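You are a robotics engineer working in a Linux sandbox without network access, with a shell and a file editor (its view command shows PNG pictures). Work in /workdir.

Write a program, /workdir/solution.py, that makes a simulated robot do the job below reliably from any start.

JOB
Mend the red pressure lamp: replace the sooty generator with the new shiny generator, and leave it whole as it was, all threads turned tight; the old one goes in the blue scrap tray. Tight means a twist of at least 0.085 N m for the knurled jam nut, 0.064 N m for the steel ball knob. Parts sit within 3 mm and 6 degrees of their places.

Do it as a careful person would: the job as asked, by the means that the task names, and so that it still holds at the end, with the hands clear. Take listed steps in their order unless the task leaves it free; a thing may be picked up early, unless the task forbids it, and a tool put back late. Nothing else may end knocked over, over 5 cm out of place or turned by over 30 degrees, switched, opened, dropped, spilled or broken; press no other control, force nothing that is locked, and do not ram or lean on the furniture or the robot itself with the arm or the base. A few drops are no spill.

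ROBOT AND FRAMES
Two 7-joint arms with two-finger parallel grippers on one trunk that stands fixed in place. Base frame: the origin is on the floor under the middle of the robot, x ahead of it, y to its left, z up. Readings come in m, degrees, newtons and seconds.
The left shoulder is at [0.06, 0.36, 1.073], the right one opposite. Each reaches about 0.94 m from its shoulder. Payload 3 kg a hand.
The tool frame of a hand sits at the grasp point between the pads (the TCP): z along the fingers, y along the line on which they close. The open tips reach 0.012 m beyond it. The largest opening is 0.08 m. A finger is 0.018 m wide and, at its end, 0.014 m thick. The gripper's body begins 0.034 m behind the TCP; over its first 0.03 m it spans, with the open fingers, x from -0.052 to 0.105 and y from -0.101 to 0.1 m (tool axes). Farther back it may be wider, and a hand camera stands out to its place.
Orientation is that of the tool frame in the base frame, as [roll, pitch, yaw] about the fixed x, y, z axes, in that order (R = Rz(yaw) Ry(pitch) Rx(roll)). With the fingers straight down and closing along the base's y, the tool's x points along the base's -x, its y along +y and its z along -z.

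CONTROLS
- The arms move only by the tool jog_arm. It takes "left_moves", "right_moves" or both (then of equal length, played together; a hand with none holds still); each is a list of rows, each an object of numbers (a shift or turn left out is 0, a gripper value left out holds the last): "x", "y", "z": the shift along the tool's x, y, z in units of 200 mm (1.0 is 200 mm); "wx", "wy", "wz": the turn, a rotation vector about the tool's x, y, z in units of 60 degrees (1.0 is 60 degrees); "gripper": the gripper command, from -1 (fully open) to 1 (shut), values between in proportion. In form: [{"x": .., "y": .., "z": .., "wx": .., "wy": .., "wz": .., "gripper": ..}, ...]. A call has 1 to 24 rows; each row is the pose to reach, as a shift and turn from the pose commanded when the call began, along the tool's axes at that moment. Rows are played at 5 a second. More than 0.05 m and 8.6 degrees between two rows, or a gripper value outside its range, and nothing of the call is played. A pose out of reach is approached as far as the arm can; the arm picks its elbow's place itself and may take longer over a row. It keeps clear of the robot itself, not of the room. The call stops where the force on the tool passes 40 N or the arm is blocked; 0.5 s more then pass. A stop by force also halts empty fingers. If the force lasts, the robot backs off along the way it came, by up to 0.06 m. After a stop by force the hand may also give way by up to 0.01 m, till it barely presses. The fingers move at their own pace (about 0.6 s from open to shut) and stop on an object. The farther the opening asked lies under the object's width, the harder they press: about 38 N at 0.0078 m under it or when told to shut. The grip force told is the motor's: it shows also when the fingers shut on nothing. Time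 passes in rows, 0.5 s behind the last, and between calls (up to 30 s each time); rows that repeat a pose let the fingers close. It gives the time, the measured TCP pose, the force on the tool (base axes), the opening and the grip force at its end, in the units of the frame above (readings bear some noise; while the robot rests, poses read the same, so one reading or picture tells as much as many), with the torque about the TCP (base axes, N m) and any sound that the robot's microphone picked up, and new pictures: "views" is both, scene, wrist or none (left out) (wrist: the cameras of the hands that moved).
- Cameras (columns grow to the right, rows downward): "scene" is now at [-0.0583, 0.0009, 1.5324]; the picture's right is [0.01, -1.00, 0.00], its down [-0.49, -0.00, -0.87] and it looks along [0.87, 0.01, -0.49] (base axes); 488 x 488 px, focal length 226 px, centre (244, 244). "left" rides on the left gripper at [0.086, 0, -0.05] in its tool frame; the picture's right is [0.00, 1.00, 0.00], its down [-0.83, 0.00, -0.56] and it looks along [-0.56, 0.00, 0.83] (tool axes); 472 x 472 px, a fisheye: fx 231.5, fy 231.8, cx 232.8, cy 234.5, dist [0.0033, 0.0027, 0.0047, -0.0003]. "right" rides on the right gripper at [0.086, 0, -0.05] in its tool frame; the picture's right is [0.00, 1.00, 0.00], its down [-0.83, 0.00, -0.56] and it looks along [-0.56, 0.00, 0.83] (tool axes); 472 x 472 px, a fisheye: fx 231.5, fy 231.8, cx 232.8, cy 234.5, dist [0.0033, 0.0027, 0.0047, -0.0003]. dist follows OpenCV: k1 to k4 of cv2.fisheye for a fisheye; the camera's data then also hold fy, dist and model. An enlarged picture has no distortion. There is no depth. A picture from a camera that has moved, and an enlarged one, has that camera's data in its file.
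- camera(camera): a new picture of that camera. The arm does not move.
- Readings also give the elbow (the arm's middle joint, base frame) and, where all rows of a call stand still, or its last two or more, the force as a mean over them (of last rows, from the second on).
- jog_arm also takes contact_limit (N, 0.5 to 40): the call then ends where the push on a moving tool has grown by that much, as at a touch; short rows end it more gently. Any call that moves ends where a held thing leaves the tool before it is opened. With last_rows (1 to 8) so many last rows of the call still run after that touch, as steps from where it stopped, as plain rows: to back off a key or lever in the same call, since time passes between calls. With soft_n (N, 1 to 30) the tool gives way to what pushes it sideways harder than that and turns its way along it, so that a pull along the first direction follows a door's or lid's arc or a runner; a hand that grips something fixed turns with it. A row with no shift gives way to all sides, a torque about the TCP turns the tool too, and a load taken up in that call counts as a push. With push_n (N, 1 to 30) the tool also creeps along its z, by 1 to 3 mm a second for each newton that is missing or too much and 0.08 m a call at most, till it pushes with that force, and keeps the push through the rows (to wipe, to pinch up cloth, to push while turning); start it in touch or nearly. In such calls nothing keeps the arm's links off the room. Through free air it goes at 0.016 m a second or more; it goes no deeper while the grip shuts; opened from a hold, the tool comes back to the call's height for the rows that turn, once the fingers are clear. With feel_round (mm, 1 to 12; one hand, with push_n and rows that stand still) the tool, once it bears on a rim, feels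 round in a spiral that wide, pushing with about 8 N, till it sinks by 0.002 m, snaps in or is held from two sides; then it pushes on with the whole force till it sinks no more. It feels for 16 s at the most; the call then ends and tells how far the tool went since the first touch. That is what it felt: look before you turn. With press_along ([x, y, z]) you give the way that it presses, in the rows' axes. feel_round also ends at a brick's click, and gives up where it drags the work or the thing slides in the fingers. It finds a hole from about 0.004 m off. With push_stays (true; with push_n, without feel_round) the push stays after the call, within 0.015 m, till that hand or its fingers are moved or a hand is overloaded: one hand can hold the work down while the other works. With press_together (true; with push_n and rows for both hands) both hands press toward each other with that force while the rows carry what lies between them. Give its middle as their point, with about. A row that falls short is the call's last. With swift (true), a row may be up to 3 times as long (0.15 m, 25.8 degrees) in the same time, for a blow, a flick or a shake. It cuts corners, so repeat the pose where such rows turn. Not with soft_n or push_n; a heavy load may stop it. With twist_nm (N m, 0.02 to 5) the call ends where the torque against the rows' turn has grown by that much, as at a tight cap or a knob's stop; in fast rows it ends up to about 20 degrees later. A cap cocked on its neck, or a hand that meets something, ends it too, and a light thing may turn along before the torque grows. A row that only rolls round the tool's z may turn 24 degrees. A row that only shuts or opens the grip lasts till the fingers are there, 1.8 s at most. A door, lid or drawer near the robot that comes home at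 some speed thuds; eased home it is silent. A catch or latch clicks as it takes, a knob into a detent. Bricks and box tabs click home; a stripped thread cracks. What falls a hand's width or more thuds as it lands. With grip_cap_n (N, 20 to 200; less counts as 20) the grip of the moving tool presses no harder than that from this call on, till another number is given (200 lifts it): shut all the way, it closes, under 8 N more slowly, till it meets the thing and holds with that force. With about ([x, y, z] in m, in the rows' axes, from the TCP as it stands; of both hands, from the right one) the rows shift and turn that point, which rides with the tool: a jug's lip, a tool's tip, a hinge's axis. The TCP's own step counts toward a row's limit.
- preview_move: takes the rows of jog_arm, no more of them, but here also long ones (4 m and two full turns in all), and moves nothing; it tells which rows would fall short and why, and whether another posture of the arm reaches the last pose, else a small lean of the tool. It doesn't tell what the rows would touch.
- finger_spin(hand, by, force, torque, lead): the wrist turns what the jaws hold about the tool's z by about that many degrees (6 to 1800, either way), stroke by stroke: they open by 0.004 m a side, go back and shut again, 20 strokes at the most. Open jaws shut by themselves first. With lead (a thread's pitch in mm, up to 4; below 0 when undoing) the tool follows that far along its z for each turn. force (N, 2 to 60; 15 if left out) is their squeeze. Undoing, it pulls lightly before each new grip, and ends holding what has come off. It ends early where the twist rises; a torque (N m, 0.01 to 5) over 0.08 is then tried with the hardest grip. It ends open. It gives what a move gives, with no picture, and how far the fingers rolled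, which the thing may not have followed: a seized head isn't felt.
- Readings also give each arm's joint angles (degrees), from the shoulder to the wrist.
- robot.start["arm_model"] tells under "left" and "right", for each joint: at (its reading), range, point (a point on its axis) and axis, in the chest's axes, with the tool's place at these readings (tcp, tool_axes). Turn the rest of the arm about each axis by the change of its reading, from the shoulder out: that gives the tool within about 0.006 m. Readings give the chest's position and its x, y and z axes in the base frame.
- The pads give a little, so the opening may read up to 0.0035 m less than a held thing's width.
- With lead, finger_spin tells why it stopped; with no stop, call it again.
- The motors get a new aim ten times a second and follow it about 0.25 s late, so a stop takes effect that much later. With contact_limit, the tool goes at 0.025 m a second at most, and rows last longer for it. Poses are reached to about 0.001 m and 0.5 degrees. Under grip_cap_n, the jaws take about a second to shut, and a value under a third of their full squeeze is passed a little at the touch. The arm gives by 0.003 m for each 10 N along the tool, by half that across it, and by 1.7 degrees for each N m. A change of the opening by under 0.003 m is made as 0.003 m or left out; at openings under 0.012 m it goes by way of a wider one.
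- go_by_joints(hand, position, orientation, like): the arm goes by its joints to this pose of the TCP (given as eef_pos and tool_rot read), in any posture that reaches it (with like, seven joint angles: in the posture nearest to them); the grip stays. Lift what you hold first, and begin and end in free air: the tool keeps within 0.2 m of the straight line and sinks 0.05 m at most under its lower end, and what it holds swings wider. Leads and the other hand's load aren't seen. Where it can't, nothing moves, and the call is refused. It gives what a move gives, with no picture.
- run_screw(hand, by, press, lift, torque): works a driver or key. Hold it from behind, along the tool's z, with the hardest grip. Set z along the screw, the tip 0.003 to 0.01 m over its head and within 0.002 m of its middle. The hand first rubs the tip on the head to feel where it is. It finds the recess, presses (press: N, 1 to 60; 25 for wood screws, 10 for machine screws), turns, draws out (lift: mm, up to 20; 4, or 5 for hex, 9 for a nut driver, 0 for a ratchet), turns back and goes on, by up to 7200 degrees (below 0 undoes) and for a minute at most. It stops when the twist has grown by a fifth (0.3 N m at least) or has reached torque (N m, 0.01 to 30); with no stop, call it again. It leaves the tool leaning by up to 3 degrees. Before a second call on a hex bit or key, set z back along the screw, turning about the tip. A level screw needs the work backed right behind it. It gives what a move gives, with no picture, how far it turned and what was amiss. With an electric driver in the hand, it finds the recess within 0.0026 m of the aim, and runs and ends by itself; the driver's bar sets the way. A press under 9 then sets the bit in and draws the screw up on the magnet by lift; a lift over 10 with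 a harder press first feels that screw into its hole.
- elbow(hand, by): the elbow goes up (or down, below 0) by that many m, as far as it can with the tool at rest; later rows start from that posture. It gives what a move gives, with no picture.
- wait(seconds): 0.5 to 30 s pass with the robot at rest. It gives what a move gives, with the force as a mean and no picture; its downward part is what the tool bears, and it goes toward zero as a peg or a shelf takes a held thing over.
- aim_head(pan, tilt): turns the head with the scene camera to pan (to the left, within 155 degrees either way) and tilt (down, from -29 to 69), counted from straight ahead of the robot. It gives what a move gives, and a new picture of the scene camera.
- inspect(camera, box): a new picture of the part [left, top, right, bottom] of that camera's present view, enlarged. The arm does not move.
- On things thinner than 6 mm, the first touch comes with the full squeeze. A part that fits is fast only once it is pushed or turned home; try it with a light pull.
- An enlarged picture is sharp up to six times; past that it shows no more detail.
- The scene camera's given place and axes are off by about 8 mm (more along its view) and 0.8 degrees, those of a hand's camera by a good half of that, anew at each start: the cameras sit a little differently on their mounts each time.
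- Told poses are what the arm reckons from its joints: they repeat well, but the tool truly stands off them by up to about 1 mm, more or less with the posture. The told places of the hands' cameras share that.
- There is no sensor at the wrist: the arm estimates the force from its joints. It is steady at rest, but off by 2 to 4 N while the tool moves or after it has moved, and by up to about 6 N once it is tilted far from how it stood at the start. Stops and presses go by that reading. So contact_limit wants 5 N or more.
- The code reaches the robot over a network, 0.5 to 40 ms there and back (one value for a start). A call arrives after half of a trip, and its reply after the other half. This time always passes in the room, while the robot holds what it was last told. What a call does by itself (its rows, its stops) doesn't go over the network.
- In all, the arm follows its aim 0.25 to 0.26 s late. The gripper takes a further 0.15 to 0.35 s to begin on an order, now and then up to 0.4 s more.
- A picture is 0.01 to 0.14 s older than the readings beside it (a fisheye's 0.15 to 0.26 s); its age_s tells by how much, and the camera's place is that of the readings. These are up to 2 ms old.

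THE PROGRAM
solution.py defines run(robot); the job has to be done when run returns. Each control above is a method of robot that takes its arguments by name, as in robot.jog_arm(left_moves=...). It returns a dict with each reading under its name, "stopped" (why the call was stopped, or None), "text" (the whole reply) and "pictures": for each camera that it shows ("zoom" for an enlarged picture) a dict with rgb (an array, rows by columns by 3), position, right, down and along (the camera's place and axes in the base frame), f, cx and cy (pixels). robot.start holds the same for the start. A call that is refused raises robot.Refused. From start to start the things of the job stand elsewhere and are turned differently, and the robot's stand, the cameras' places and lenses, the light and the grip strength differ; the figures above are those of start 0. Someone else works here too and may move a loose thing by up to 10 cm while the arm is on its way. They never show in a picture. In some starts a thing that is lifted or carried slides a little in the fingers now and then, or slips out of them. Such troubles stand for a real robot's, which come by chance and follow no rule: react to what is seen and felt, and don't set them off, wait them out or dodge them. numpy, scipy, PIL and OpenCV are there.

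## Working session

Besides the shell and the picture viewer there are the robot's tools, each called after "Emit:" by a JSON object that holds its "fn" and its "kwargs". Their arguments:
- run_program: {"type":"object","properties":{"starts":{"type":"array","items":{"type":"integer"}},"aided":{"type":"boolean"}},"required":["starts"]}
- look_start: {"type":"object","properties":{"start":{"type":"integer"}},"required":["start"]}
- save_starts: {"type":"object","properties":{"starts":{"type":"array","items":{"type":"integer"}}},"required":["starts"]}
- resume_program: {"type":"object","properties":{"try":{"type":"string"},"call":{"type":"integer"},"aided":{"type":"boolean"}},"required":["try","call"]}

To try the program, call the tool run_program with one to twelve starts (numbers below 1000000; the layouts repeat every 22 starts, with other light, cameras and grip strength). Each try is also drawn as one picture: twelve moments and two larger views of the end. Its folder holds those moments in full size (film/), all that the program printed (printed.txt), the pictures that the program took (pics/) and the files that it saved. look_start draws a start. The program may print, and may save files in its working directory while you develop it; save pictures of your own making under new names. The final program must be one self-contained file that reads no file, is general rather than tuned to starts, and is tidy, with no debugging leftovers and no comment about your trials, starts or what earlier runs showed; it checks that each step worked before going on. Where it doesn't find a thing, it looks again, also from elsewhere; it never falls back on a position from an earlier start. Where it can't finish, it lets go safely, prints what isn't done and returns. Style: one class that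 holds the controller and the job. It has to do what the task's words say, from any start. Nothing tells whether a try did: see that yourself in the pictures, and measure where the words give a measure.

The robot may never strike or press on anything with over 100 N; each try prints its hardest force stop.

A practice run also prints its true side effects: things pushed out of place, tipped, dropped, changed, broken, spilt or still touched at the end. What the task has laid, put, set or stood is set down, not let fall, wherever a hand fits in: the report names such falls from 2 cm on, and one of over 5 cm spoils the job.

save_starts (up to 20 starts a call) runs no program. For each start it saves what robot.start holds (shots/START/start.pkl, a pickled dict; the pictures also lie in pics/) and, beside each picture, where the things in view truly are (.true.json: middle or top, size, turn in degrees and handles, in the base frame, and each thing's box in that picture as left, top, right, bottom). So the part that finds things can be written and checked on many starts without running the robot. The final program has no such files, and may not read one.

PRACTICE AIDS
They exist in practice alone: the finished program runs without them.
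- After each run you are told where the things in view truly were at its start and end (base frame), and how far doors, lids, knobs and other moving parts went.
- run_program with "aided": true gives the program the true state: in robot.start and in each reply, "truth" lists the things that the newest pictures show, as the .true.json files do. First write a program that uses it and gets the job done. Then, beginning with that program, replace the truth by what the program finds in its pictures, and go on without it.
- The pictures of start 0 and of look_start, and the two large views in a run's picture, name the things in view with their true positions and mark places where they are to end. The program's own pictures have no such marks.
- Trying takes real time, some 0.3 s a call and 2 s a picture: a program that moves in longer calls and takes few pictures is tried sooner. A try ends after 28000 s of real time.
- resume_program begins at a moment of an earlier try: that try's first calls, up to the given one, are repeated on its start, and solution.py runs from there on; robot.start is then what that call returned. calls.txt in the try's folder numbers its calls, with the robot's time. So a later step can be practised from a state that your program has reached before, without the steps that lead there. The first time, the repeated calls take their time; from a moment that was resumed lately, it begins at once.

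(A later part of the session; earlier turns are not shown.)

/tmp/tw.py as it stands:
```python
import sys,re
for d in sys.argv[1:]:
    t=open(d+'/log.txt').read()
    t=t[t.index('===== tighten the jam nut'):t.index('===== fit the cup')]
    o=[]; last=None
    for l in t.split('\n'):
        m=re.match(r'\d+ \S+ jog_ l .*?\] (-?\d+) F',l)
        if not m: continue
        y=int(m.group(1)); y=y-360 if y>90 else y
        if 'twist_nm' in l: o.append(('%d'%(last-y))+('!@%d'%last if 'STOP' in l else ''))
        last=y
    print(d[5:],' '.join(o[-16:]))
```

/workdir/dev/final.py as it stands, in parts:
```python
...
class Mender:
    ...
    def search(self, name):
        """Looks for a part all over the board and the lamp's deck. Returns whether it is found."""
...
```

```bash
cd /workdir && cat tools/slides.py; for d in runs/04[0-3]_start*; do grep -h "held" $d/log.txt | grep "see" | awk -v d=$d '{t=$NF; if (t+0>1) print d, $2, $5, "sup", $11, "tilt", t}' | awk '!s[$1 $3 $7]++' ; done | head -50
```

```text
import pickle,sys,glob,numpy as np
from scipy.spatial.transform import Rotation
for d in sorted(glob.glob('runs/039_*')):
    L=pickle.load(open(d+'/log.pkl','rb'))
    print(d,len(L))
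    last=None
    for e in L:
        if e['tag'].startswith('held'):
            name=e['tag'][5:]
            t=[t for t in e['truth'] if t['name']==name]
            if not t: print('   none',name); continue
            t=t[0]; h=e['cam']
            p=np.array(e['now'][h+'_eef_pos']); R=Rotation.from_euler('xyz',e['now'][h+'_tool_rot'],degrees=True).as_matrix()
            v=(np.array(t['centre'])-p)*1000
            if name!=last: print('\n   %-18s'%name,end='')
            last=name
            print(' [%5.1f %5.1f %6.1f t%d]'%(*v,t['tilt']),end='')
    print()
runs/043_start0 67 knob sup 0.58 tilt 41
runs/043_start0 72 knob sup 0.54 tilt 43
runs/043_start0 78 knob sup 0.17 tilt 13
runs/043_start0 82 knob sup 0.32 tilt 3
runs/043_start12 116 globe sup 0.61 tilt 5
runs/043_start12 152 globe sup 0.64 tilt 4
runs/043_start16 46 knob sup 0.47 tilt 2
runs/043_start16 70 hood sup 0.83 tilt 4
runs/043_start4 50 knob sup 0.25 tilt 2
runs/043_start4 118 globe sup 0.51 tilt 2grep: runs/040_start6/log.txt: No such file or directory
```

```bash
cd /workdir && cat > /tmp/sl.py <<'E'
import sys,re,glob
for d in sorted(glob.glob('runs/04[0-3]_start*')):
    try: L=open(d+'/log.txt').read().split('\n')
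    except: continue
    H=[l for l in L if ' held [' in l and 'see' in l]
    o=[]
    for a,b in zip(H[::2],H[1::2]):
        f=lambda l:(float(re.search(r'sup (\S+)',l).group(1)),eval(re.search(r'moved (\[.*?\])',l).group(1)),l.split('tilt ')[-1] if 'tilt' in l else '')
        (sa,ma,t),(sb,mb,_)=f(a),f(b)
        n=re.search(r'see (\d+) pic (\d+) (.*?) held',a)
        if sb>sa+.06 or abs(ma[2])>1 or max(map(abs,ma[:2]))>1.8 or (t and float(t)>1): o.append(f"{n.group(1)} {n.group(3)} same {sa} {ma} slid {sb} {[mb[0],mb[1],round(mb[2]-7,1)]} tilt {t}")
    print(d,len(H)//2,len(o)); 
    for x in o[:7]: print('    ',x)
E
python3 /tmp/sl.py
```

```text
runs/041_start0 0 0
runs/041_start1 0 0
runs/041_start10 26 1
     582 globe same 0.92 [1.6, 1.9, 0.1] slid 0.92 [1.6, 1.9, 0.1] tilt 0
runs/041_start13 26 1
     53 knob same 0.39 [0.3, -0.8, -0.4] slid 0.51 [0.7, -0.1, -1.2] tilt 1
runs/041_start15 0 0
runs/041_start17 26 2
     582 globe same 0.88 [1.3, 1.9, 0.0] slid 0.88 [1.3, 1.9, 0.0] tilt 1
     607 hood same 0.65 [0.0, -0.0, 0.0] slid 0.85 [0.2, -0.0, -2.6] tilt 0
runs/041_start18 14 1
     71 hood same 0.5 [-0.2, 0.7, -0.3] slid 0.83 [-0.4, 0.2, -2.5] tilt 0
runs/041_start19 26 1
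     71 hood same 0.69 [-0.1, 0.1, -1.1] slid 0.83 [-0.0, -0.2, -2.0] tilt 0
runs/041_start3 26 0
runs/041_start5 0 0
runs/041_start6 26 2
     44 knob same 0.38 [0.2, -0.4, 0.3] slid 0.47 [0.2, 0.1, 0.8] tilt 1
     583 globe same 0.92 [1.0, 2.0, 0.1] slid 0.92 [1.0, 2.0, 0.1] tilt 0
runs/041_start7 26 0
runs/042_start0 0 0
runs/042_start1 0 0
runs/042_start11 0 0
runs/042_start12 0 0
runs/042_start13 0 0
runs/042_start14 0 0
runs/042_start15 0 0
runs/042_start2 0 0
runs/042_start4 0 0
runs/042_start5 0 0
runs/042_start8 0 0
runs/042_start9 0 0
runs/043_start0 6 5
     67 knob same 0.58 [0.2, -0.5, 0.3] slid 0.56 [0.1, -0.2, 0.6] tilt 41
     72 knob same 0.54 [-0.0, -0.2, 0.2] slid 0.53 [0.0, -0.0, 0.2] tilt 43
     78 knob same 0.17 [0.5, 0.0, 0.1] slid 0.21 [-0.8, -0.3, -2.2] tilt 13
     82 knob same 0.32 [-0.1, 0.1, -0.0] slid 0.29 [0.2, 0.1, -0.2] tilt 3
     87 knob same 0.21 [0.4, -0.3, 0.2] slid 0.26 [0.7, 0.2, 3.7] tilt 3
runs/043_start1 1 0
runs/043_start11 11 0
runs/043_start12 56 51
     116 globe same 0.61 [-2.0, 0.8, -0.1] slid 0.61 [-1.8, 0.6, -0.6] tilt 5
     122 globe same 0.63 [-0.3, -0.3, 0.1] slid 0.62 [0.2, -1.4, -1.0] tilt 5
     126 globe same 0.59 [-0.4, -0.4, -0.1] slid 0.6 [0.2, -1.3, -1.3] tilt 5
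     132 globe same 0.64 [0.3, 0.4, 0.2] slid 0.62 [1.6, -0.2, -1.7] tilt 5
     136 globe same 0.6 [-0.3, -0.2, -0.1] slid 0.63 [0.4, -1.5, -1.6] tilt 5
     142 globe same 0.64 [-0.2, -0.5, -0.0] slid 0.64 [0.4, -1.1, -0.9] tilt 5
     146 globe same 0.61 [-0.2, -0.7, 0.1] slid 0.62 [0.7, -1.0, -1.4] tilt 5
runs/043_start14 28 1
     46 knob same 0.41 [0.2, -0.3, -0.2] slid 0.49 [0.3, 0.5, -1.1] tilt 1
runs/043_start15 26 3
     46 knob same 0.38 [0.3, 1.6, 0.6] slid 0.6 [0.2, 0.2, 1.8] tilt 1
     500 hood same 0.72 [-0.2, 0.0, -0.1] slid 0.79 [-0.1, -0.2, -2.9] tilt 0
     504 hood same 0.63 [0.2, -0.2, 0.0] slid 0.83 [-0.0, 0.2, 2.8] tilt 0
runs/043_start16 12 3
     46 knob same 0.47 [0.1, -0.0, 0.2] slid 0.5 [0.0, -0.4, 0.4] tilt 2
     70 hood same 0.83 [0.1, 0.2, 0.1] slid 0.83 [0.1, 0.2, 0.2] tilt 4
     99 globe same 0.87 [1.9, 0.9, 0.1] slid 0.88 [1.7, 0.9, 0.4] tilt 0
runs/043_start2 24 2
     133 burner same 0.47 [0.9, 0.1, 0.2] slid 0.63 [0.2, 0.0, -0.7] tilt 0
     618 hood same 0.76 [0.1, 0.0, 0.2] slid 0.87 [-0.1, 0.3, 2.1] tilt 1
runs/043_start4 26 8
     50 knob same 0.25 [-0.2, 1.6, -0.5] slid 0.41 [0.2, -0.1, -2.2] tilt 2
     74 hood same 0.65 [-0.1, 0.6, -0.3] slid 0.78 [-0.4, 0.3, -1.9] tilt 0
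     118 globe same 0.51 [1.7, -1.5, 0.5] slid 0.75 [-0.4, 0.1, 6.6] tilt 2
     122 globe same 0.8 [0.8, 1.4, 0.3] slid 0.8 [0.8, 1.4, 0.4] tilt 2
     152 burner same 0.57 [-0.6, -0.2, -0.2] slid 0.63 [0.2, -0.1, -1.1] tilt 0
     590 burner same 0.53 [0.5, -0.3, 0.1] slid 0.6 [0.4, -0.2, -0.6] tilt 0
     613 globe same 0.9 [1.4, 2.4, 0.3] slid 0.9 [1.4, 2.5, 0.4] tilt 0
runs/043_start5 28 2
     653 nut same 0.64 [-0.0, -0.0, -0.1] slid 0.71 [-0.1, -0.3, -1.2] tilt 0
     876 globe same 0.91 [1.3, 2.2, -0.2] slid 0.91 [1.3, 2.2, -0.4] tilt 0
runs/043_start8 8 0
runs/043_start9 26 2
     634 hood same 0.7 [-0.6, -0.2, 0.2] slid 0.78 [-0.0, -0.3, -2.6] tilt 0
     638 hood same 0.68 [-0.0, -0.1, 0.1] slid 0.87 [-0.5, 0.1, 3.0] tilt 0
```

```bash
cd /workdir && for s in 041_start3 041_start6 041_start7 041_start10 041_start13 041_start17 041_start19 043_start2 043_start4 043_start5 043_start9 043_start14 043_start15; do python3 /tmp/tw.py runs/$s; done; awk '/===== tighten the jam nut/,/===== fit the cup/' runs/043_start5/log.txt | tail -62 | sed 's/ q \[.*\] / /' | cut -c1-170 | grep -v "see .* gallery"
```

```text
041_start3 23 16!@-144 12 21!@-172 12 24 24 23 24 24 24 24 24 23 4!@-121 3!@-125
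041_start6 23 25 23 24 24 24 24 24 24 23 13!@-142 12 24 15!@-119 0!@-134
041_start7 24 13!@-147 13 23 24 24 24 24 24 22!@-171 12 24 24 24 23!@-122 1!@-145
041_start10 24 24 24 24 24 24 24 14!@-133 12 24 24 24 24 6!@-109 4!@-115
041_start13 25 24 24 23 24 24 23 25!@-135 11 24 24 24 24 23!@-111 5!@-134
041_start17 24 23 24 24 24 24 23 25 23 24 24 24 8!@-123 2!@-131
041_start19 19!@-111 12 24 24 23!@-111 12 24 24 24 24 24 24 23 12!@-159 1!@-171
043_start2 24 24 24 24 24 24 24 24 24 24!@-111 12 24 24 4!@-111 1!@-115
043_start4 24 24 24 24 23 24 24 23 25 6!@-139 12 24 24 24 4!@-163 1!@-167
043_start5 24 24 24 24 24 24 24 24 24 24 24 24 24 24 24!@-156 11!@-180
043_start9 24 24 23 24 24 24 16!@-132 11 24 24 24 24 8!@-108 11 13!@-127 2!@-140
043_start14 24 24 24 24 24 25 24 24 24 24 24 22!@-165 12 2!@-117 2!@-119
043_start15 24 24 24 24
735 1315.7 jog_ l 10  [-24.7, -2.8, 140.3] 180 F [0, 2, 3] op 20.6 17 
736 1316.8 jog_ l 1 {'grip_cap_n': 200} [-24.8, -2.9, 139.2] 180 F [-1, 2, 2] op 31.5 0 
739 1320.4 jog_ l 9  [-25.2, -2.5, 140.7] -108 F [-3, 2, 1] op 31.5 0 
740 1322.1 jog_ l 1 {'grip_cap_n': 20} [-25.0, -2.5, 141.0] -108 F [-3, 3, 1] op 19.6 16 
741 1324.6 jog_ l 10  [-25.5, -2.7, 140.8] 180 F [0, 2, 6] op 19.7 17 
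742 1326.2 jog_ l 1 {'grip_cap_n': 200} [-25.5, -2.7, 140.7] 180 F [-1, 2, 1] op 30.8 0 
745 1329.6 jog_ l 9  [-25.4, -2.4, 139.1] -107 F [-4, 2, 4] op 30.8 0 
746 1331.2 jog_ l 1 {'grip_cap_n': 20} [-25.8, -1.6, 139.0] -107 F [-6, 4, 6] op 20.6 17 
747 1333.7 jog_ l 10  [-24.1, -1.8, 138.6] 180 F [1, 4, 4] op 20.6 17 
748 1335.7 jog_ l 1 {'grip_cap_n': 200} [-24.1, -1.8, 138.5] 180 F [-1, 2, 1] op 30.6 0 
751 1339.1 jog_ l 9  [-25.5, -2.2, 139.1] -107 F [-4, 5, 2] op 30.4 0 
752 1340.6 jog_ l 1 {'grip_cap_n': 20} [-25.3, -2.7, 139.2] -107 F [-6, 3, 2] op 20.1 17 
753 1343.2 jog_ l 10  [-25.3, -2.4, 138.9] -180 F [0, 2, 1] op 20.1 17 
754 1344.1 jog_ l 1 {'grip_cap_n': 200} [-24.3, -2.5, 138.9] 180 F [-2, 3, 0] op 31.1 0 
757 1347.5 jog_ l 9  [-25.7, -2.6, 138.9] -108 F [-3, 3, 2] op 31.1 0 
758 1348.7 jog_ l 1 {'grip_cap_n': 200} [-25.2, -3.0, 139.4] -108 F [0, 3, 2] op 19.9 43 
759 1351.9 jog_ l 13 {'twist_nm': 0.25} [-25.3, -3.0, 139.2] -132 F [-2, 2, 4] op 19.9 43 
762 1356.5 jog_ l 13 {'twist_nm': 0.25} [-25.6, -2.7, 139.2] -156 F [-2, 0, 4] op 19.9 43 
765 1360.8 jog_ l 13 {'twist_nm': 0.25} [-25.6, -2.4, 139.1] -180 F [-2, 2, 4] op 19.9 43 
768 1363.0 jog_ l 1 {'grip_cap_n': 200} [-25.6, -2.4, 138.9] -180 F [-1, 2, 2] op 30.9 0 
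769 1365.4 jog_ l 9  [-25.0, -2.0, 139.1] -108 F [-4, 3, 2] op 30.8 0 
770 1366.5 jog_ l 1 {'grip_cap_n': 200} [-25.1, -2.1, 139.5] -108 F [-5, 3, 4] op 20.2 43 
771 1369.6 jog_ l 13 {'twist_nm': 0.25} [-24.9, -2.2, 139.4] -132 F [-3, 2, 3] op 20.2 43 
774 1373.9 jog_ l 13 {'twist_nm': 0.25} [-24.8, -2.4, 139.3] -156 F [-2, 3, 4] op 20.2 43 
777 1378.1 jog_ l 13 {'twist_nm': 0.25} [-24.7, -2.5, 139.3] 180 F [-2, 1, 3] op 20.2 43 
780 1380.2 jog_ l 1 {'grip_cap_n': 200} [-24.1, -2.0, 139.0] -180 F [-1, 2, 1] op 31.3 0 
781 1382.5 jog_ l 9  [-25.9, -2.5, 139.3] -108 F [-6, 3, 4] op 30.9 0 
782 1383.6 jog_ l 1 {'grip_cap_n': 200} [-25.7, -2.5, 139.4] -108 F [-2, 3, 3] op 19.4 43 
783 1386.8 jog_ l 13 {'twist_nm': 0.25} [-25.8, -2.4, 139.4] -132 F [-2, 3, 2] op 19.4 43 
786 1391.0 jog_ l 13 {'twist_nm': 0.25} [-25.9, -2.3, 139.3] -156 F [-2, 3, 1] op 19.4 43 
789 1395.2 jog_ l 13 {'twist_nm': 0.25} [-25.9, -2.2, 139.2] -180 F [-1, 2, 1] op 19.4 43 
792 1397.5 jog_ l 1 {'grip_cap_n': 200} [-25.9, -2.2, 139.2] -180 F [-1, 2, 0] op 31.5 0 
793 1399.8 jog_ l 9  [-24.9, -2.5, 138.9] -108 F [-5, 3, 5] op 31.3 0 
794 1400.9 jog_ l 1 {'grip_cap_n': 200} [-25.2, -2.3, 139.0] -108 F [-5, 4, 4] op 20.2 43 
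795 1404.9 jog_ l 13 {'twist_nm': 0.25} [-25.2, -2.4, 138.9] -132 F [-2, 3, 1] op 20.2 43 
798 1409.1 jog_ l 13 {'twist_nm': 0.25} [-25.2, -2.3, 138.8] -156 F [-2, 4, 2] op 20.2 43 
801 1413.3 jog_ l 13 {'twist_nm': 0.25} [-25.3, -2.2, 138.8] -180 F [0, 2, 1] op 20.2 43 STOP stopped in row 12 (left hand): the torque grew by the amount asked; the comm
802 1416.3 jog_ l 13 {'twist_nm': 0.25} [-25.3, -2.2, 138.7] 169 F [-1, 2, 1] op 20.2 43 STOP stopped in row 13 (left hand): the torque grew by the amount asked; the comm
803 1417.4 jog_ l 1 {'grip_cap_n': 200} [-25.3, -2.2, 138.7] 169 F [0, 2, 1] op 31.3 0 
804 1419.0 jog_ l 5  [-25.2, -2.1, 208.7] 169 F [0, 2, 0] op 31.3 0 
   see 806 pic 129 nut  [-25.3, -2.1, 116.0] sup 0.71  moved [-0.2, 0.3, 0.0]  err [-0.2, -0.1, -0.1] true yaw 256.0 tilt 0
808 1421.5 jog_ l 4  [-25.3, -2.7, 359.6] 169 F [-1, 2, 0] op 31.3 0 
809 1425.7 jog_ l 18  [-139.5, 130.1, 359.6] -60 F [0, 2, 0] op 31.3 0 
810 1426.4 jog_ l 1  [-140.4, 130.5, 360.2] -60 F [-1, 2, 0] op 31.3 0 
811 1427.6 go_b l 0  [-140.3, 130.5, 360.1] -60 F [-1, 2, 0] op 31.3 0 
===== fit the cup call 811 cpu 24
```

```bash
cd /workdir && for s in 041_start3 041_start6 041_start7 041_start10 041_start13 041_start17 041_start19 043_start2 043_start4 043_start5 043_start9 043_start14 043_start15; do echo -n "$s "; awk '/===== tighten the jam nut/,/===== fit the cup/' runs/$s/log.txt | grep "see .* nut  " | tail -1; done; awk '/===== tighten the jam nut/,/===== fit the burner/' runs/043_start15/log.txt | sed 's/ q \[.*\] / /' | cut -c1-150 | sed -n '12,200p'
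```

```text
041_start3    see 515 pic 79 nut  [-27.9, -0.5, 116.0] sup 0.77 moved [-0.4, 0.0, 0.0]  err [0.3, 0.4, 0.1] true yaw 145.0 tilt 0
041_start6    see 514 pic 79 nut  [-27.8, -0.9, 116.0] sup 0.71 moved [-0.7, -0.9, 0.0]  err [0.2, -0.1, -0.1] true yaw 142.0 tilt 0
041_start7    see 515 pic 79 nut  [-27.1, -0.6, 116.0] sup 0.74 moved [-0.3, -0.3, 0.0]  err [-0.1, -0.9, 0.2] true yaw 139.0 tilt 0
041_start10    see 513 pic 79 nut  [-27.0, -0.8, 116.0] sup 0.76 moved [0.4, -0.8, 0.0]  err [-0.1, -1.0, 0.6] true yaw 121.0 tilt 0
041_start13    see 527 pic 83 nut  [-27.9, -0.7, 116.0] sup 0.76 moved [-0.5, -0.2, 0.0]  err [0.2, -1.0, 0.7] true yaw 120.0 tilt 0
041_start17    see 513 pic 79 nut  [-27.5, -0.7, 116.0] sup 0.72 moved [-0.5, -0.3, 0.0]  err [0.5, 0.3, -0.2] true yaw 138.0 tilt 0
041_start19    see 513 pic 79 nut  [-26.4, 0.4, 116.0] sup 0.70 moved [-0.9, -0.3, 0.0]  err [-1.0, -0.3, -0.4] true yaw 132.0 tilt 0
043_start2    see 520 pic 83 nut  [-26.4, 0.3, 116.0] sup 0.75  moved [0.1, -0.8, 0.0]  err [-0.2, 0.3, 0.0] true yaw 143.0 tilt 0
043_start4    see 544 pic 88 nut  [-25.0, -1.1, 116.0] sup 0.65  moved [1.5, 0.0, 0.0]  err [-0.1, -0.3, -0.3] true yaw 137.0 tilt 0
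043_start5    see 806 pic 129 nut  [-25.3, -2.1, 116.0] sup 0.71  moved [-0.2, 0.3, 0.0]  err [-0.2, -0.1, -0.1] true yaw 256.0 tilt 0
043_start9    see 525 pic 84 nut  [-27.8, -0.4, 116.0] sup 0.73  moved [0.2, -0.4, 0.0]  err [0.2, -0.3, 0.4] true yaw 114.0 tilt 0
043_start14    see 535 pic 85 nut  [-26.4, -1.1, 116.0] sup 0.77  moved [-0.0, -0.9, 0.0]  err [-0.1, 0.1, 1.0] true yaw 141.0 tilt 0
043_start15    see 406 pic 62 nut  [-28.3, -4.3, 116.0] sup 0.67  moved [-1.8, -2.8, 0.0]  err [0.1, -0.9, -3.1] true yaw 170.0 tilt 0
354 732.4 jog_ l 5  [7.4, -29.0, 240.7] -110 F [0, -2, -2] op 20.1 28 
   see 356 pic 51 nut held [7.4, -28.2, 217.6] sup 0.79  moved [0.2, 0.0, 0.0]  err [-0.3, 0.2, 0.5] true yaw 126.0 tilt 0
   see 356 pic 51 nut held [7.4, -28.2, 217.6] sup 0.79  moved [0.2, 0.0, 7.0]  err [-0.3, 0.2, 0.5] true yaw 126.0 tilt 0
357 734.8 jog_ l 2  [-27.9, -1.7, 241.7] -108 F [0, -1, -1] op 20.1 27 
358 735.7 jog_ l 1 {'contact_limit': 8} [-26.7, -2.5, 231.6] -108 F [1, -1, 0] op 20.1 27 
   see 360 pic 52 nut held [-26.7, -1.9, 208.4] sup 0.76  moved [0.0, 0.0, 0.0]  err [0.6, -0.5, 0.4] true yaw 128.0 tilt 0
   see 360 pic 52 nut held [-26.7, -1.9, 208.4] sup 0.76  moved [0.0, -0.0, 7.0]  err [0.6, -0.5, 0.3] true yaw 128.0 tilt 0
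   see 361 pic 53 gallery  [-1.0, 3.0, 0.0] sup 0.68  moved [0.8, -0.2, 0.0]  err [1.3, -0.5, 0.9] true yaw 8.0 tilt 0
362 737.8 jog_ l 1 {'contact_limit': 10} [-26.0, -1.5, 231.4] -108 F [0, -1, 0] op 20.1 27 
363 742.3 jog_ l 20 {'contact_limit': 6} [-26.7, -2.3, 152.9] -108 F [1, -2, -1] op 20.1 27 
364 744.0 jog_ l 8 {'contact_limit': 5} [-26.6, -2.0, 147.7] -108 F [1, -1, 1] op 20.1 27 STOP stopped in row 6 (left hand): the force on the tool cha
365 745.1 jog_ l 1 {'grip_cap_n': 200} [-27.4, -2.8, 147.7] -108 F [2, -2, 0] op 31.1 0 
   see 367 pic 54 gallery  [-1.2, 3.3, 0.0] sup 0.70  moved [-0.1, 0.2, 0.0]  err [0.2, -0.3, 0.9] true yaw 8.0 tilt 0
368 747.0 jog_ l 1  [-25.9, -1.0, 143.2] -108 F [1, -2, -1] op 31.1 0 
369 748.6 jog_ l 1 {'grip_cap_n': 20} [-26.2, -1.0, 143.2] -108 F [1, -2, -1] op 20.2 19 
370 751.2 jog_ l 10  [-26.7, -2.4, 143.2] -180 F [1, 0, -1] op 20.2 19 
371 752.4 jog_ l 1 {'grip_cap_n': 200} [-26.8, -2.5, 143.2] -180 F [1, 0, -1] op 31.2 0 
   see 373 pic 55 gallery  [0.1, 1.7, 0.0] sup 0.72  moved [1.3, -1.6, 0.0]  err [0.4, -0.9, 0.9] true yaw 9.0 tilt 0
374 756.1 jog_ l 9  [-26.1, -0.8, 142.6] -107 F [0, -2, -1] op 31.2 0 
375 757.5 jog_ l 1 {'grip_cap_n': 20} [-26.0, -1.0, 142.8] -108 F [1, -2, -1] op 20.0 19 
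376 760.0 jog_ l 10  [-27.4, -2.5, 142.8] 180 F [-1, -3, 0] op 19.9 19 
377 761.0 jog_ l 1 {'grip_cap_n': 200} [-26.9, -1.6, 142.8] -180 F [0, -1, 1] op 30.9 0 
   see 379 pic 56 gallery  [-1.8, 1.1, 0.0] sup 0.72  moved [-1.9, -0.5, 0.0]  err [0.5, -0.4, 0.9] true yaw 7.0 tilt 0
380 764.5 jog_ l 9  [-25.4, -1.4, 143.0] -108 F [1, -1, -1] op 30.9 0 
381 765.9 jog_ l 1 {'grip_cap_n': 20} [-25.8, -1.5, 143.0] -108 F [1, -1, 2] op 20.7 18 
382 768.4 jog_ l 10  [-28.0, -3.7, 142.9] 180 F [3, -2, 4] op 20.7 19 
383 770.0 jog_ l 1 {'grip_cap_n': 200} [-28.3, -4.0, 142.8] 180 F [2, -1, 0] op 30.7 0 
   see 385 pic 57 gallery  [-2.6, -1.6, 0.0] sup 0.68  moved [-0.8, -2.7, 0.0]  err [0.7, -0.1, 0.9] true yaw 5.0 tilt 0
386 773.5 jog_ l 9  [-24.8, 0.7, 138.8] -107 F [0, -2, 1] op 30.6 0 
387 775.0 jog_ l 1 {'grip_cap_n': 200} [-24.1, -0.1, 139.0] -107 F [3, -2, 2] op 19.5 39 
388 778.2 jog_ l 13 {'twist_nm': 0.25} [-24.2, -0.8, 138.7] -131 F [4, -4, 1] op 19.5 39 
   see 390 pic 58 gallery  [-1.9, -2.8, 0.0] sup 0.70  moved [0.7, -1.3, 0.0]  err [0.4, -0.4, 0.9] true yaw 5.0 tilt 0
391 782.5 jog_ l 13 {'twist_nm': 0.25} [-24.6, -0.9, 138.6] -155 F [0, -4, 1] op 19.4 39 
   see 393 pic 59 gallery  [-3.5, -1.4, 0.0] sup 0.70  moved [-1.6, 1.5, 0.0]  err [0.9, 0.1, 0.9] true yaw 4.0 tilt 0
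394 786.8 jog_ l 13 {'twist_nm': 0.25} [-25.0, -1.2, 138.6] -179 F [0, -4, 1] op 19.4 40 
   see 396 pic 60 gallery  [-4.3, 0.3, 0.0] sup 0.70  moved [-0.8, 1.6, 0.0]  err [1.1, -0.3, 0.9] true yaw 3.0 tilt 0
397 789.1 jog_ l 1 {'grip_cap_n': 200} [-24.3, 1.1, 137.6] -179 F [1, -1, 1] op 31.4 0 
398 791.5 jog_ l 9  [-27.0, -1.0, 139.4] -108 F [1, -2, -1] op 31.4 0 
399 792.6 jog_ l 1 {'grip_cap_n': 200} [-26.5, -2.5, 139.1] -108 F [0, -3, -2] op 20.0 39 
400 796.2 jog_ l 13 {'twist_nm': 0.25} [-26.2, -2.9, 139.0] -132 F [2, -3, -1] op 20.0 39 
   see 402 pic 61 gallery  [-0.6, -2.4, 0.0] sup 0.73  moved [3.7, -2.7, 0.0]  err [0.7, 0.0, 0.9] true yaw 3.0 tilt 0
403 798.5 jog_ l 1 {'grip_cap_n': 200} [-26.9, -2.1, 139.0] -132 F [2, -1, 0] op 31.0 0 
404 800.2 jog_ l 5  [-26.3, -1.6, 209.3] -132 F [2, -1, -2] op 31.0 0 
   see 406 pic 62 nut  [-28.3, -4.3, 116.0] sup 0.67  moved [-1.8, -2.8, 0.0]  err [0.1, -0.9, -3.1] true yaw 170.0 tilt 0
   see 407 pic 63 gallery  [-0.9, -2.6, 0.0] sup 0.81  moved [-0.3, -0.2, 0.0]  err [0.4, -0.2, 0.9] true yaw 3.0 tilt 0
408 802.8 jog_ l 4  [-25.4, -1.4, 360.1] -132 F [0, 0, -1] op 31.0 0 
409 805.6 jog_ l 11  [-140.2, 129.2, 360.7] -60 F [2, 1, 2] op 31.0 0 
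410 806.3 jog_ l 1  [-139.2, 130.4, 359.8] -60 F [0, 0, 2] op 31.0 0 
===== fit the cup call 410 cpu 17
411 809.3 jog_ l 12  [26.2, -1.6, 291.3] 28 F [1, 1, 0] op 37.0 0 
412 810.4 jog_ l 3  [27.3, -0.5, 190.8] 28 F [2, -1, 1] op 37.0 0 
   see 414 pic 64 cup  [27.0, -0.0, 115.0] sup 0.78  moved [-0.0, 0.8, 0.0]  err [1.3, -0.6, 0.9] true yaw 27.0 tilt 0
415 812.3 jog_ l 1  [26.7, 0.2, 173.3] 29 F [1, 0, 2] op 37.0 0 
416 814.4 jog_ l 1 {'contact_limit': 7} [27.0, -0.2, 134.3] 29 F [1, 0, 2] op 37.0 0 
417 815.3 jog_ l 1  [27.3, -0.2, 135.5] 28 F [0, 1, 0] op 37.0 0 
418 816.9 jog_ l 1 {'grip_cap_n': 20} [27.2, -0.1, 135.4] 28 F [0, 1, 0] op 25.5 19 
419 818.8 jog_ l 7 {'contact_limit': 12} [27.0, -0.1, 165.1] 28 F [1, 1, 0] op 25.5 19 
420 820.5 jog_ l 5  [27.1, -0.3, 238.3] 28 F [2, 0, 0] op 25.5 19 
   see 422 pic 65 cup held [27.3, -0.3, 218.1] sup 0.92  moved [0.4, -0.0, 0.0]  err [0.6, 0.1, 0.0] true yaw 27.0 tilt 0
   see 422 pic 65 cup held [27.1, -0.5, 218.2] sup 0.91  moved [0.2, -0.1, 7.1]  err [0.5, -0.0, 0.2] true yaw 27.0 tilt 0
423 823.3 jog_ l 4  [-28.7, -3.9, 238.2] 4 F [1, -1, 2] op 25.5 19 
424 824.2 jog_ l 1 {'contact_limit': 8} [-27.9, -4.6, 229.4] 3 F [1, 0, 1] op 25.5 19 
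   see 426 pic 66 cup held [-27.8, -4.6, 209.2] sup 0.92  moved [-0.0, -0.1, -0.0]  err [0.6, -0.2, 0.1] true yaw 2.0 tilt 0
   see 426 pic 66 cup held [-27.7, -4.6, 209.2] sup 0.92  moved [0.1, -0.1, 6.9]  err [0.7, -0.2, 0.1] true yaw 2.0 tilt 0
   see 427 pic 67 gallery  [-1.6, -2.9, 0.0] sup 0.78  moved [-0.7, -0.3, 0.0]  err [-0.3, -0.5, 0.9] true yaw 3.0 tilt 0
428 826.2 jog_ l 1 {'contact_limit': 10} [-29.3, -4.5, 229.5] 4 F [0, 1, 1] op 25.5 19 
429 829.6 jog_ l 14 {'contact_limit': 6} [-28.9, -4.6, 174.2] 3 F [2, 0, 1] op 25.5 20 
430 831.1 jog_ l 8 {'contact_limit': 5} [-28.6, -4.6, 169.6] 3 F [1, 1, 2] op 25.5 19 STOP stopped in row 5 (left hand): the force on the tool changed
431 832.2 jog_ l 1 {'grip_cap_n': 200} [-28.6, -4.6, 169.6] 3 F [1, 1, 2] op 36.5 0 
432 833.6 jog_ l 4  [-28.9, -4.5, 224.6] 4 F [0, 0, 2] op 36.5 0 
   see 434 pic 68 cup  [-26.6, -4.6, 146.0] sup 0.49  moved [2.4, 0.1, 0.0]  err [2.8, -0.2, -3.1] true yaw 2.0 tilt 0
===== fit the burner call 434 cpu 18
```

```bash
cd /workdir && awk '/===== take off the cup/,0' runs/043_start8/log.txt | head -60 | sed 's/ q \[.*\] / /' | cut -c1-170; cat runs/043_start8/printed.txt | tail
```

```text
===== take off the cup call 146 cpu 15
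147 401.0 jog_ l 3  [57.4, 160.5, 289.6] 1 F [0, 0, 0] op 19.6 0 
148 402.5 jog_ l 5  [-26.7, -0.3, 290.7] 0 F [0, 0, 1] op 19.6 0 
149 403.4 jog_ l 2  [-26.6, -0.5, 235.4] 0 F [2, 0, 0] op 19.6 0 
   see 151 pic 32 gallery  [-0.5, -0.0, 0.0] sup 0.82  moved [-0.5, -0.0, 0.0]  err [-0.2, -1.4, -0.1] true yaw 0.0 tilt 0
152 405.8 jog_ l 1  [-27.7, 0.6, 221.0] 0 F [2, 0, 0] op 36.6 0 
   see 154 pic 33 cup  [-27.0, 0.5, 146.0] sup 0.55  moved [0.5, 0.6, 0.0]  err [-0.7, -0.9, -0.1] true yaw 0.0 tilt 0
155 407.6 jog_ l 1  [-27.2, -0.1, 205.2] 0 F [1, 0, 0] op 36.6 0 
156 409.7 jog_ l 1 {'contact_limit': 7} [-26.6, 0.5, 165.6] 0 F [1, 0, 2] op 36.6 0 
157 410.4 jog_ l 1  [-26.7, 0.5, 165.7] 0 F [1, 0, 2] op 36.6 0 
158 411.8 jog_ l 1 {'grip_cap_n': 20} [-26.7, 0.5, 165.7] 0 F [1, 0, 2] op 25.5 17 
159 413.5 jog_ l 6 {'contact_limit': 12} [-26.9, 1.0, 196.2] 0 F [1, 0, 0] op 25.5 17 
160 414.6 jog_ l 3  [-27.0, 0.1, 237.5] 0 F [1, -1, 0] op 25.5 17 
DROP at [-27.3, 0.3, 217.8]
161 415.8 jog_ l 1  [-26.6, -0.4, 237.4] 0 F [2, -1, 2] op 33.7 0 
162 417.9 jog_ l 1  [-26.6, -0.3, 237.3] 0 F [2, 0, 2] op 0.0 28 
TROUBLE RuntimeError('the cup slipped out of the fingers')
164 420.8 jog_ l 1 {'grip_cap_n': 200} [-26.6, -0.3, 237.3] 0 F [2, -1, 2] op 11.1 0 
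165 422.5 jog_ r 1 {'grip_cap_n': 200} [-153.3, -308.9, 318.2] 40 F [0, -2, 1] op 11.1 0 
166 423.2 jog_ l 1  [-28.0, -0.2, 236.2] 0 F [1, -2, 0] op 11.1 0 
   see 168 pic 34 gallery  [-0.7, 0.3, 0.0] sup 0.81  moved [-0.2, 0.3, 0.0]  err [-0.4, -1.1, -0.1] true yaw 0.0 tilt 0
   see 169 pic 35 cup  [-27.2, 0.9, 146.0] sup 0.51  moved [0.5, 0.6, 0.0]  err [-0.9, -1.5, -0.1] true yaw 0.0 tilt 0
   see 169 pic 35 cup  [-22.4, 9.9, 158.8] sup 0.47 lean 90 az -93 moved [13.3, 9.7, 0.0]  err [3.9, 7.5, 12.7] true yaw 0.0 tilt 0
   see 169 pic 35 cup  [-26.6, 0.7, 159.0] sup 0.58 lean 180 az 0 moved [1.1, 0.4, 0.0]  err [-0.3, -1.7, 12.9] true yaw 0.0 tilt 0
TROUBLE RuntimeError('the hand has no room round the cup')
170 430.1 jog_ l 1  [-27.8, 0.1, 236.1] 0 F [1, -1, 1] op 11.1 0 
   see 172 pic 36 gallery  [-0.7, 0.3, 0.0] sup 0.81  moved [0.0, 0.0, 0.0]  err [-0.4, -1.1, -0.1] true yaw 0.0 tilt 0
   see 173 pic 37 cup  [-20.4, -0.1, 133.0] sup 0.25  moved [7.3, -0.3, 0.0]  err [5.9, -2.5, -13.1] true yaw 0.0 tilt 0
   see 173 pic 37 cup  [-23.6, -15.2, 145.8] sup 0.35 lean 90 az 86 moved [12.2, -15.4, 0.0]  err [2.8, -17.5, -0.3] true yaw 0.0 tilt 0
   see 173 pic 37 cup  [-20.0, 0.2, 146.0] sup 0.38 lean 180 az 0 moved [7.7, -0.1, 0.0]  err [6.3, -2.2, -0.1] true yaw 0.0 tilt 0
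174 434.1 jog_ l 2  [-27.8, -0.0, 299.2] 0 F [1, 0, 0] op 11.1 0 
175 438.7 jog_ l 20  [-117.8, -29.6, 300.4] -150 F [1, 0, 2] op 11.1 0 
176 439.4 jog_ l 1  [-117.8, -29.6, 300.3] -150 F [1, 0, 2] op 11.1 0 
   see 178 pic 38 cup  [-23.2, 0.4, 133.0] sup 0.43  moved [4.5, 0.2, 0.0]  err [3.1, -2.0, -13.1] true yaw 0.0 tilt 0
   see 178 pic 38 cup  [-23.2, 16.4, 145.8] sup 0.38 lean 90 az -79 moved [12.5, 16.2, 0.0]  err [3.1, 14.0, -0.3] true yaw 0.0 tilt 0
   see 178 pic 38 cup  [-25.1, 0.5, 146.0] sup 0.56 lean 180 az 0 moved [2.6, 0.3, 0.0]  err [1.2, -1.9, -0.1] true yaw 0.0 tilt 0
TROUBLE RuntimeError('the hand has no room round the cup')
179 449.0 jog_ l 20  [-26.8, -0.0, 290.7] 0 F [1, 0, 2] op 11.1 0 
180 450.0 jog_ l 2  [-28.1, 0.9, 235.8] 0 F [1, 0, 0] op 11.1 0 
   see 182 pic 39 gallery  [-0.7, 0.2, 0.0] sup 0.81  moved [-0.0, -0.1, 0.0]  err [-0.4, -1.2, -0.1] true yaw 0.0 tilt 0
   see 183 pic 40 cup  [-26.3, 0.9, 133.0] sup 0.26  moved [1.4, 0.8, 0.0]  err [-0.0, -1.5, -13.1] true yaw 0.0 tilt 0
   see 183 pic 40 cup  [-23.1, -15.6, 145.8] sup 0.40 lean 90 az 87 moved [12.6, -15.7, 0.0]  err [3.2, -18.0, -0.3] true yaw 0.0 tilt 0
   see 183 pic 40 cup  [-20.1, 0.2, 146.0] sup 0.38 lean 180 az 0 moved [7.7, 0.1, 0.0]  err [6.3, -2.2, -0.1] true yaw 0.0 tilt 0
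184 454.1 jog_ l 2  [-28.2, 0.4, 299.7] 0 F [2, 1, 0] op 11.1 0 
185 458.7 jog_ l 20  [-117.9, -29.6, 299.7] -150 F [0, 1, 1] op 11.1 0 
186 459.4 jog_ l 1  [-118.0, -30.1, 300.2] -150 F [0, 0, 1] op 11.1 0 
   see 188 pic 41 cup  [-23.1, 0.7, 133.0] sup 0.40  moved [4.6, 0.6, 0.0]  err [3.2, -1.7, -13.1] true yaw 0.0 tilt 0
   see 188 pic 41 cup  [-19.4, -7.5, 145.8] sup 0.37 lean 90 az 99 moved [16.4, -7.6, 0.0]  err [7.0, -9.9, -0.3] true yaw 0.0 tilt 0
   see 188 pic 41 cup  [-25.1, 0.8, 146.0] sup 0.52 lean 180 az 0 moved [2.7, 0.7, 0.0]  err [1.3, -1.6, -0.1] true yaw 0.0 tilt 0
TROUBLE RuntimeError('the hand has no room round the cup')
189 465.7 jog_ l 2  [-118.2, -30.5, 360.3] -150 F [1, -1, 0] op 11.1 0 
190 468.6 jog_ l 12  [-139.6, 130.4, 360.1] -59 F [1, 0, 0] op 11.1 0 
191 469.3 jog_ l 1  [-139.7, 130.4, 360.4] -60 F [0, -1, 1] op 11.1 0 
   (call 163)
Trying to take off the cup: the cup slipped out of the fingers
   (call 169)
Trying to take off the cup: the hand has no room round the cup
   (call 178)
Trying to take off the cup: the hand has no room round the cup
   (call 188)
Trying to take off the cup: the hand has no room round the cup
Not done: take off the cup, unscrew the jam nut, scrap the sooty generator, fit the new generator, tighten the jam nut, fit the cup, fit the burner, fit the globe, fit the hood, tighten the knob
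calls 191 t 469.3
```

```bash
cd /workdir && for s in 1 2 11 16; do echo "#### $s"; awk '/DROP/,0' runs/043_start$s/log.txt | grep -v "see " | head -8 | sed 's/ q \[.*\] / /' | cut -c1-170; cat runs/043_start$s/printed.txt | tail -6 | cut -c1-200; done
```

```text
#### 1
DROP at [-59.2, 69.8, 289.5]
48 243.4 jog_ l 1  [-58.7, 70.0, 305.5] -20 F [-2, 1, 0] op 32.5 0 
   !! 48 heard: thud
49 245.1 jog_ l 1  [-58.7, 70.0, 305.5] -20 F [-2, 1, 0] op 0.0 32 
   !! 49 heard: thud, thud, thud
TROUBLE RuntimeError('the knob slipped out of the fingers')
51 248.0 jog_ l 1 {'grip_cap_n': 200} [-58.7, 70.0, 305.5] -20 F [-2, 1, 0] op 10.9 0 
54 250.9 jog_ l 1  [-58.9, 69.8, 321.1] -20 F [0, 0, -1] op 10.9 0 
   (call 87)
Trying to take off the knob: the hand has no room round the knob
   (call 88)
Trying to take off the knob: the hand has no room round the knob
Not done: take off the knob, take off the hood, see how the lamp is turned, take off the globe, pull the burner, take off the cup, unscrew the jam nut, scrap the sooty generator, fit the new generator
calls 91 t 300.2
#### 2
DROP at [-87.2, 105.5, 102.7]
639 1105.9 jog_ l 1  [-87.6, 105.0, 117.8] -75 F [4, 0, 1] op 31.9 0 
   !! 639 heard: thud, thud
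640 1107.6 jog_ l 1  [-87.6, 105.0, 117.8] -75 F [4, 0, 1] op 0.0 0 
   !! 640 heard: thud, thud
TROUBLE RuntimeError('the knob slipped out of the fingers')
643 1112.9 jog_ l 6  [-87.1, 105.1, 320.4] -75 F [1, 1, 0] op 0.0 0 
644 1115.6 jog_ l 11  [-178.1, 74.9, 321.3] -150 F [0, 0, -1] op 0.0 0 
   (call 751)
Trying to tighten the knob: the knob is not between the fingers
   (call 754)
Trying to tighten the knob: the hand has no room round the knob
Not done: tighten the knob
calls 757 t 1327.2
#### 11
DROP at [-9.1, -13.9, 217.7]
281 613.9 jog_ l 1  [-9.2, -14.3, 241.0] -110 F [0, -3, 2] op 28.1 0 
   !! 281 heard: thud
282 615.6 jog_ l 1  [-9.2, -14.3, 241.0] -110 F [0, -3, 2] op 0.4 0 
TROUBLE RuntimeError('the nut slipped out of the fingers')
284 619.5 jog_ r 1 {'grip_cap_n': 200} [-256.1, -459.6, 318.4] 40 F [2, 0, 0] op 11.0 0 
287 623.2 jog_ l 2  [-9.0, -14.1, 299.8] -110 F [0, -4, 1] op 0.4 0 
288 624.9 jog_ l 6  [-98.9, -43.5, 300.3] -150 F [0, -2, 1] op 0.4 0 
   (call 336)
Trying to unscrew the jam nut: the hand has no room round the nut
   (call 337)
Trying to unscrew the jam nut: the hand has no room round the nut
Not done: unscrew the jam nut, scrap the sooty generator, fit the new generator, tighten the jam nut, fit the cup, fit the burner, fit the globe, fit the hood, tighten the knob
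calls 340 t 707.1
#### 16
DROP at [-92.0, -111.8, 164.8]
300 664.2 jog_ r 1  [-91.1, -113.3, 221.6] 50 F [-1, -2, 0] op 13.0 0 
   !! 300 heard: thud
301 665.9 jog_ r 1  [-91.1, -113.4, 221.6] 50 F [-1, -2, 0] op 0.0 8 
TROUBLE RuntimeError('the old generator slipped out of the fingers')
303 669.1 jog_ r 1 {'grip_cap_n': 200} [-91.1, -113.4, 221.6] 50 F [-1, -2, 0] op 10.9 0 
304 669.8 jog_ r 1  [-90.9, -113.4, 236.4] 50 F [0, -1, -1] op 10.9 0 
305 670.9 jog_ r 3  [-152.2, -184.5, 270.2] 50 F [0, -1, -1] op 10.9 0 
   (call 354)
Trying to scrap the sooty generator: the hand has no room round the old generator
   (call 366)
Trying to scrap the sooty generator: the hand has no room round the old generator
Not done: scrap the sooty generator, fit the new generator, tighten the jam nut, fit the cup, fit the burner, fit the globe, fit the hood, tighten the knob
calls 367 t 758.7
```

```bash
cd /workdir && cat dev/rs.py; sed -n 120,200p dev/wrap.py; cat tools/build.py; cat dev/ov.py
```

```text
import sys,pickle,json,glob,time
sys.path.insert(0,'/workdir/dev')
import numpy as np, cv2, final as F
from final import *
def load(d):
    L=pickle.load(open(d+'/log.pkl','rb'))
    fs=sorted(glob.glob(d+'/pics/*_zoom.png'),key=lambda f:int(f.split('/')[-1].split('_')[0]))
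    return L,fs
def view(L,fs,pic):
    r=next(f for f in L['fits'] if f['pic']==pic)
    j=json.load(open(fs[pic-1][:-3]+'json')); j['rgb']=cv2.imread(fs[pic-1])[...,::-1].copy()
    return make_view(j,r['tcp'],r['op'],r['mount'])
def job(L,what):
    class R: start=dict(left_tool_rot=[180,0,180],right_tool_rot=[180,0,180])
    j=Mender(R); vars(j).update([s for s in L['states'] if what in s['what']][0]['state']); return j
if __name__=='__main__':
    L,fs=load('runs/041_start18'); j=job(L,'tighten the jam')
    j.fallen['nut']=np.eye(3)
    for pic in (50,55,60,69):
        v=view(L,fs,pic); j.look=lambda *a:v
        t=time.process_time(); _,fits=j.sight('nut',j.on_board(0,-.06,0),.13,80000); tubes=j.tubes('nut')
        print(pic,'cpu %.1f'%(time.process_time()-t),[(np.round((f.middle-j.board)*1000).astype(int).tolist(),round(lean(f.turn)),round(bearing(f.turn[:,2])),round(float(f.support),2)) for f in fits if gap(f.middle[None],tubes)>0 and has_tint(v,MODELS['nut'],f,j.mount)][:4])
    for pic in (51,56,61,71):
        v=view(L,fs,pic); j.look=lambda *a:v
        t=time.process_time(); _,fits=j.sight('nut',j.on_board(-.025,-.115,0),.008)
        print(pic,'cpu %.1f'%(time.process_time()-t),[(np.round((f.middle-j.board)*1000).astype(int).tolist(),round(lean(f.turn)),round(bearing(f.turn[:,2])),round(float(f.support),2)) for f in fits][:5])
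            step()
        except Exception as e:
            _say('TROUBLE', repr(e))
            print('   (call %d)' % _D.n)
            raise
    return _attempt0(self, what, logged)


Mender.attempt = _attempt


def run(robot):
    job = _D.job = Mender(robot)
    for saved in _SAVED:
        if abs(saved['t'] - robot.start['time_s']) < .3 and robot.start['time_s'] > 0:
            _RESUME.update(saved)
            vars(job).update(saved['state'])
            break
    try:
        job.run()
    except SystemError:
        pass
    except Exception:
        print(_tb.format_exc()[-900:])
    finally:
        print('calls', _D.n, 't', job.now['time_s'])
        open('log.txt', 'w').write('\n'.join(_D.lines) + '\n')
        _pickle.dump(dict(states=_D.states, fits=_D.fits), open('log.pkl', 'wb'))


# build.py [run_folder:step-substring ...]  -> solution.py with logging (and resume states)
import sys,pickle,base64,os
saved=[]
for a in sys.argv[1:]:
    d,w=a.split(':')
    st=[s for s in pickle.load(open(d+'/log.pkl','rb'))['states'] if w in s['what']][0]
    print(d,st['what'],'call',st['n'],'t',st['t']); saved.append(st)
open('/workdir/solution.py','w').write(open('/workdir/dev/final.py').read()+open('/workdir/dev/wrap.py').read()+(open(os.environ["EXTRA"]).read() if "EXTRA" in os.environ else "")+"_STOP = %r\n"%os.environ.get("STOP")+"import base64 as _b\n_SAVED = _pickle.loads(_b.b64decode(%r))\n"%base64.b64encode(pickle.dumps(saved)))
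from rs import *
def overlay(v,shape,fit,mount,size=500):
    px,n,w,sh=drawn(v,dict(shape,turn=fit.turn),np.r_[fit.foot,0,0,0,mount][None])
    px,n,w=px[0],n[0],w[0]; ok=w>.5
    seen=sample(v['edges'],px[None])[0]; m=seen[:,0]*(n[:,0]**2-n[:,1]**2)+seen[:,1]*2*n[:,0]*n[:,1]
    c=px[ok].mean(0); h=np.abs(px[ok]-c).max()*1.4; k=size/(2*h)
    im=cv2.warpAffine(v['rgb'],np.array([[k,0,k*(h-c[0])],[0,k,k*(h-c[1])]]),(size,size),flags=cv2.INTER_CUBIC)
    for p,mm in zip(px[ok],m[ok]): cv2.circle(im,tuple(np.round((p-c+h)*k).astype(int).tolist()),2,(0,255,0) if mm>.5 else (255,0,255) if mm<0 else (0,128,255),-1)
    cv2.putText(im,'%.2f'%fit.support,(5,20),0,.7,(255,255,255),2)
    return im
def save(ims,cols=4):
    while len(ims)%cols: ims.append(ims[0]*0)
    cv2.imwrite('/tmp/m.png',np.vstack([np.hstack(ims[i:i+cols]) for i in range(0,len(ims),cols)])[...,::-1])
if __name__=='__main__':
    L,fs=load('runs/041_start18'); j=job(L,'tighten the jam'); j.fallen['nut']=np.eye(3); ims=[]
    for pic in (51,56,61,71):
        v=view(L,fs,pic); j.look=lambda *a:v
        _,fits=j.sight('nut',j.on_board(-.025,-.115,0),.008)
        f=next(f for f in fits if abs(bearing(f.turn[:,2])-56)<5)
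        ims.append(overlay(v,MODELS['nut'],f,j.mount,400))
    save(ims)
```

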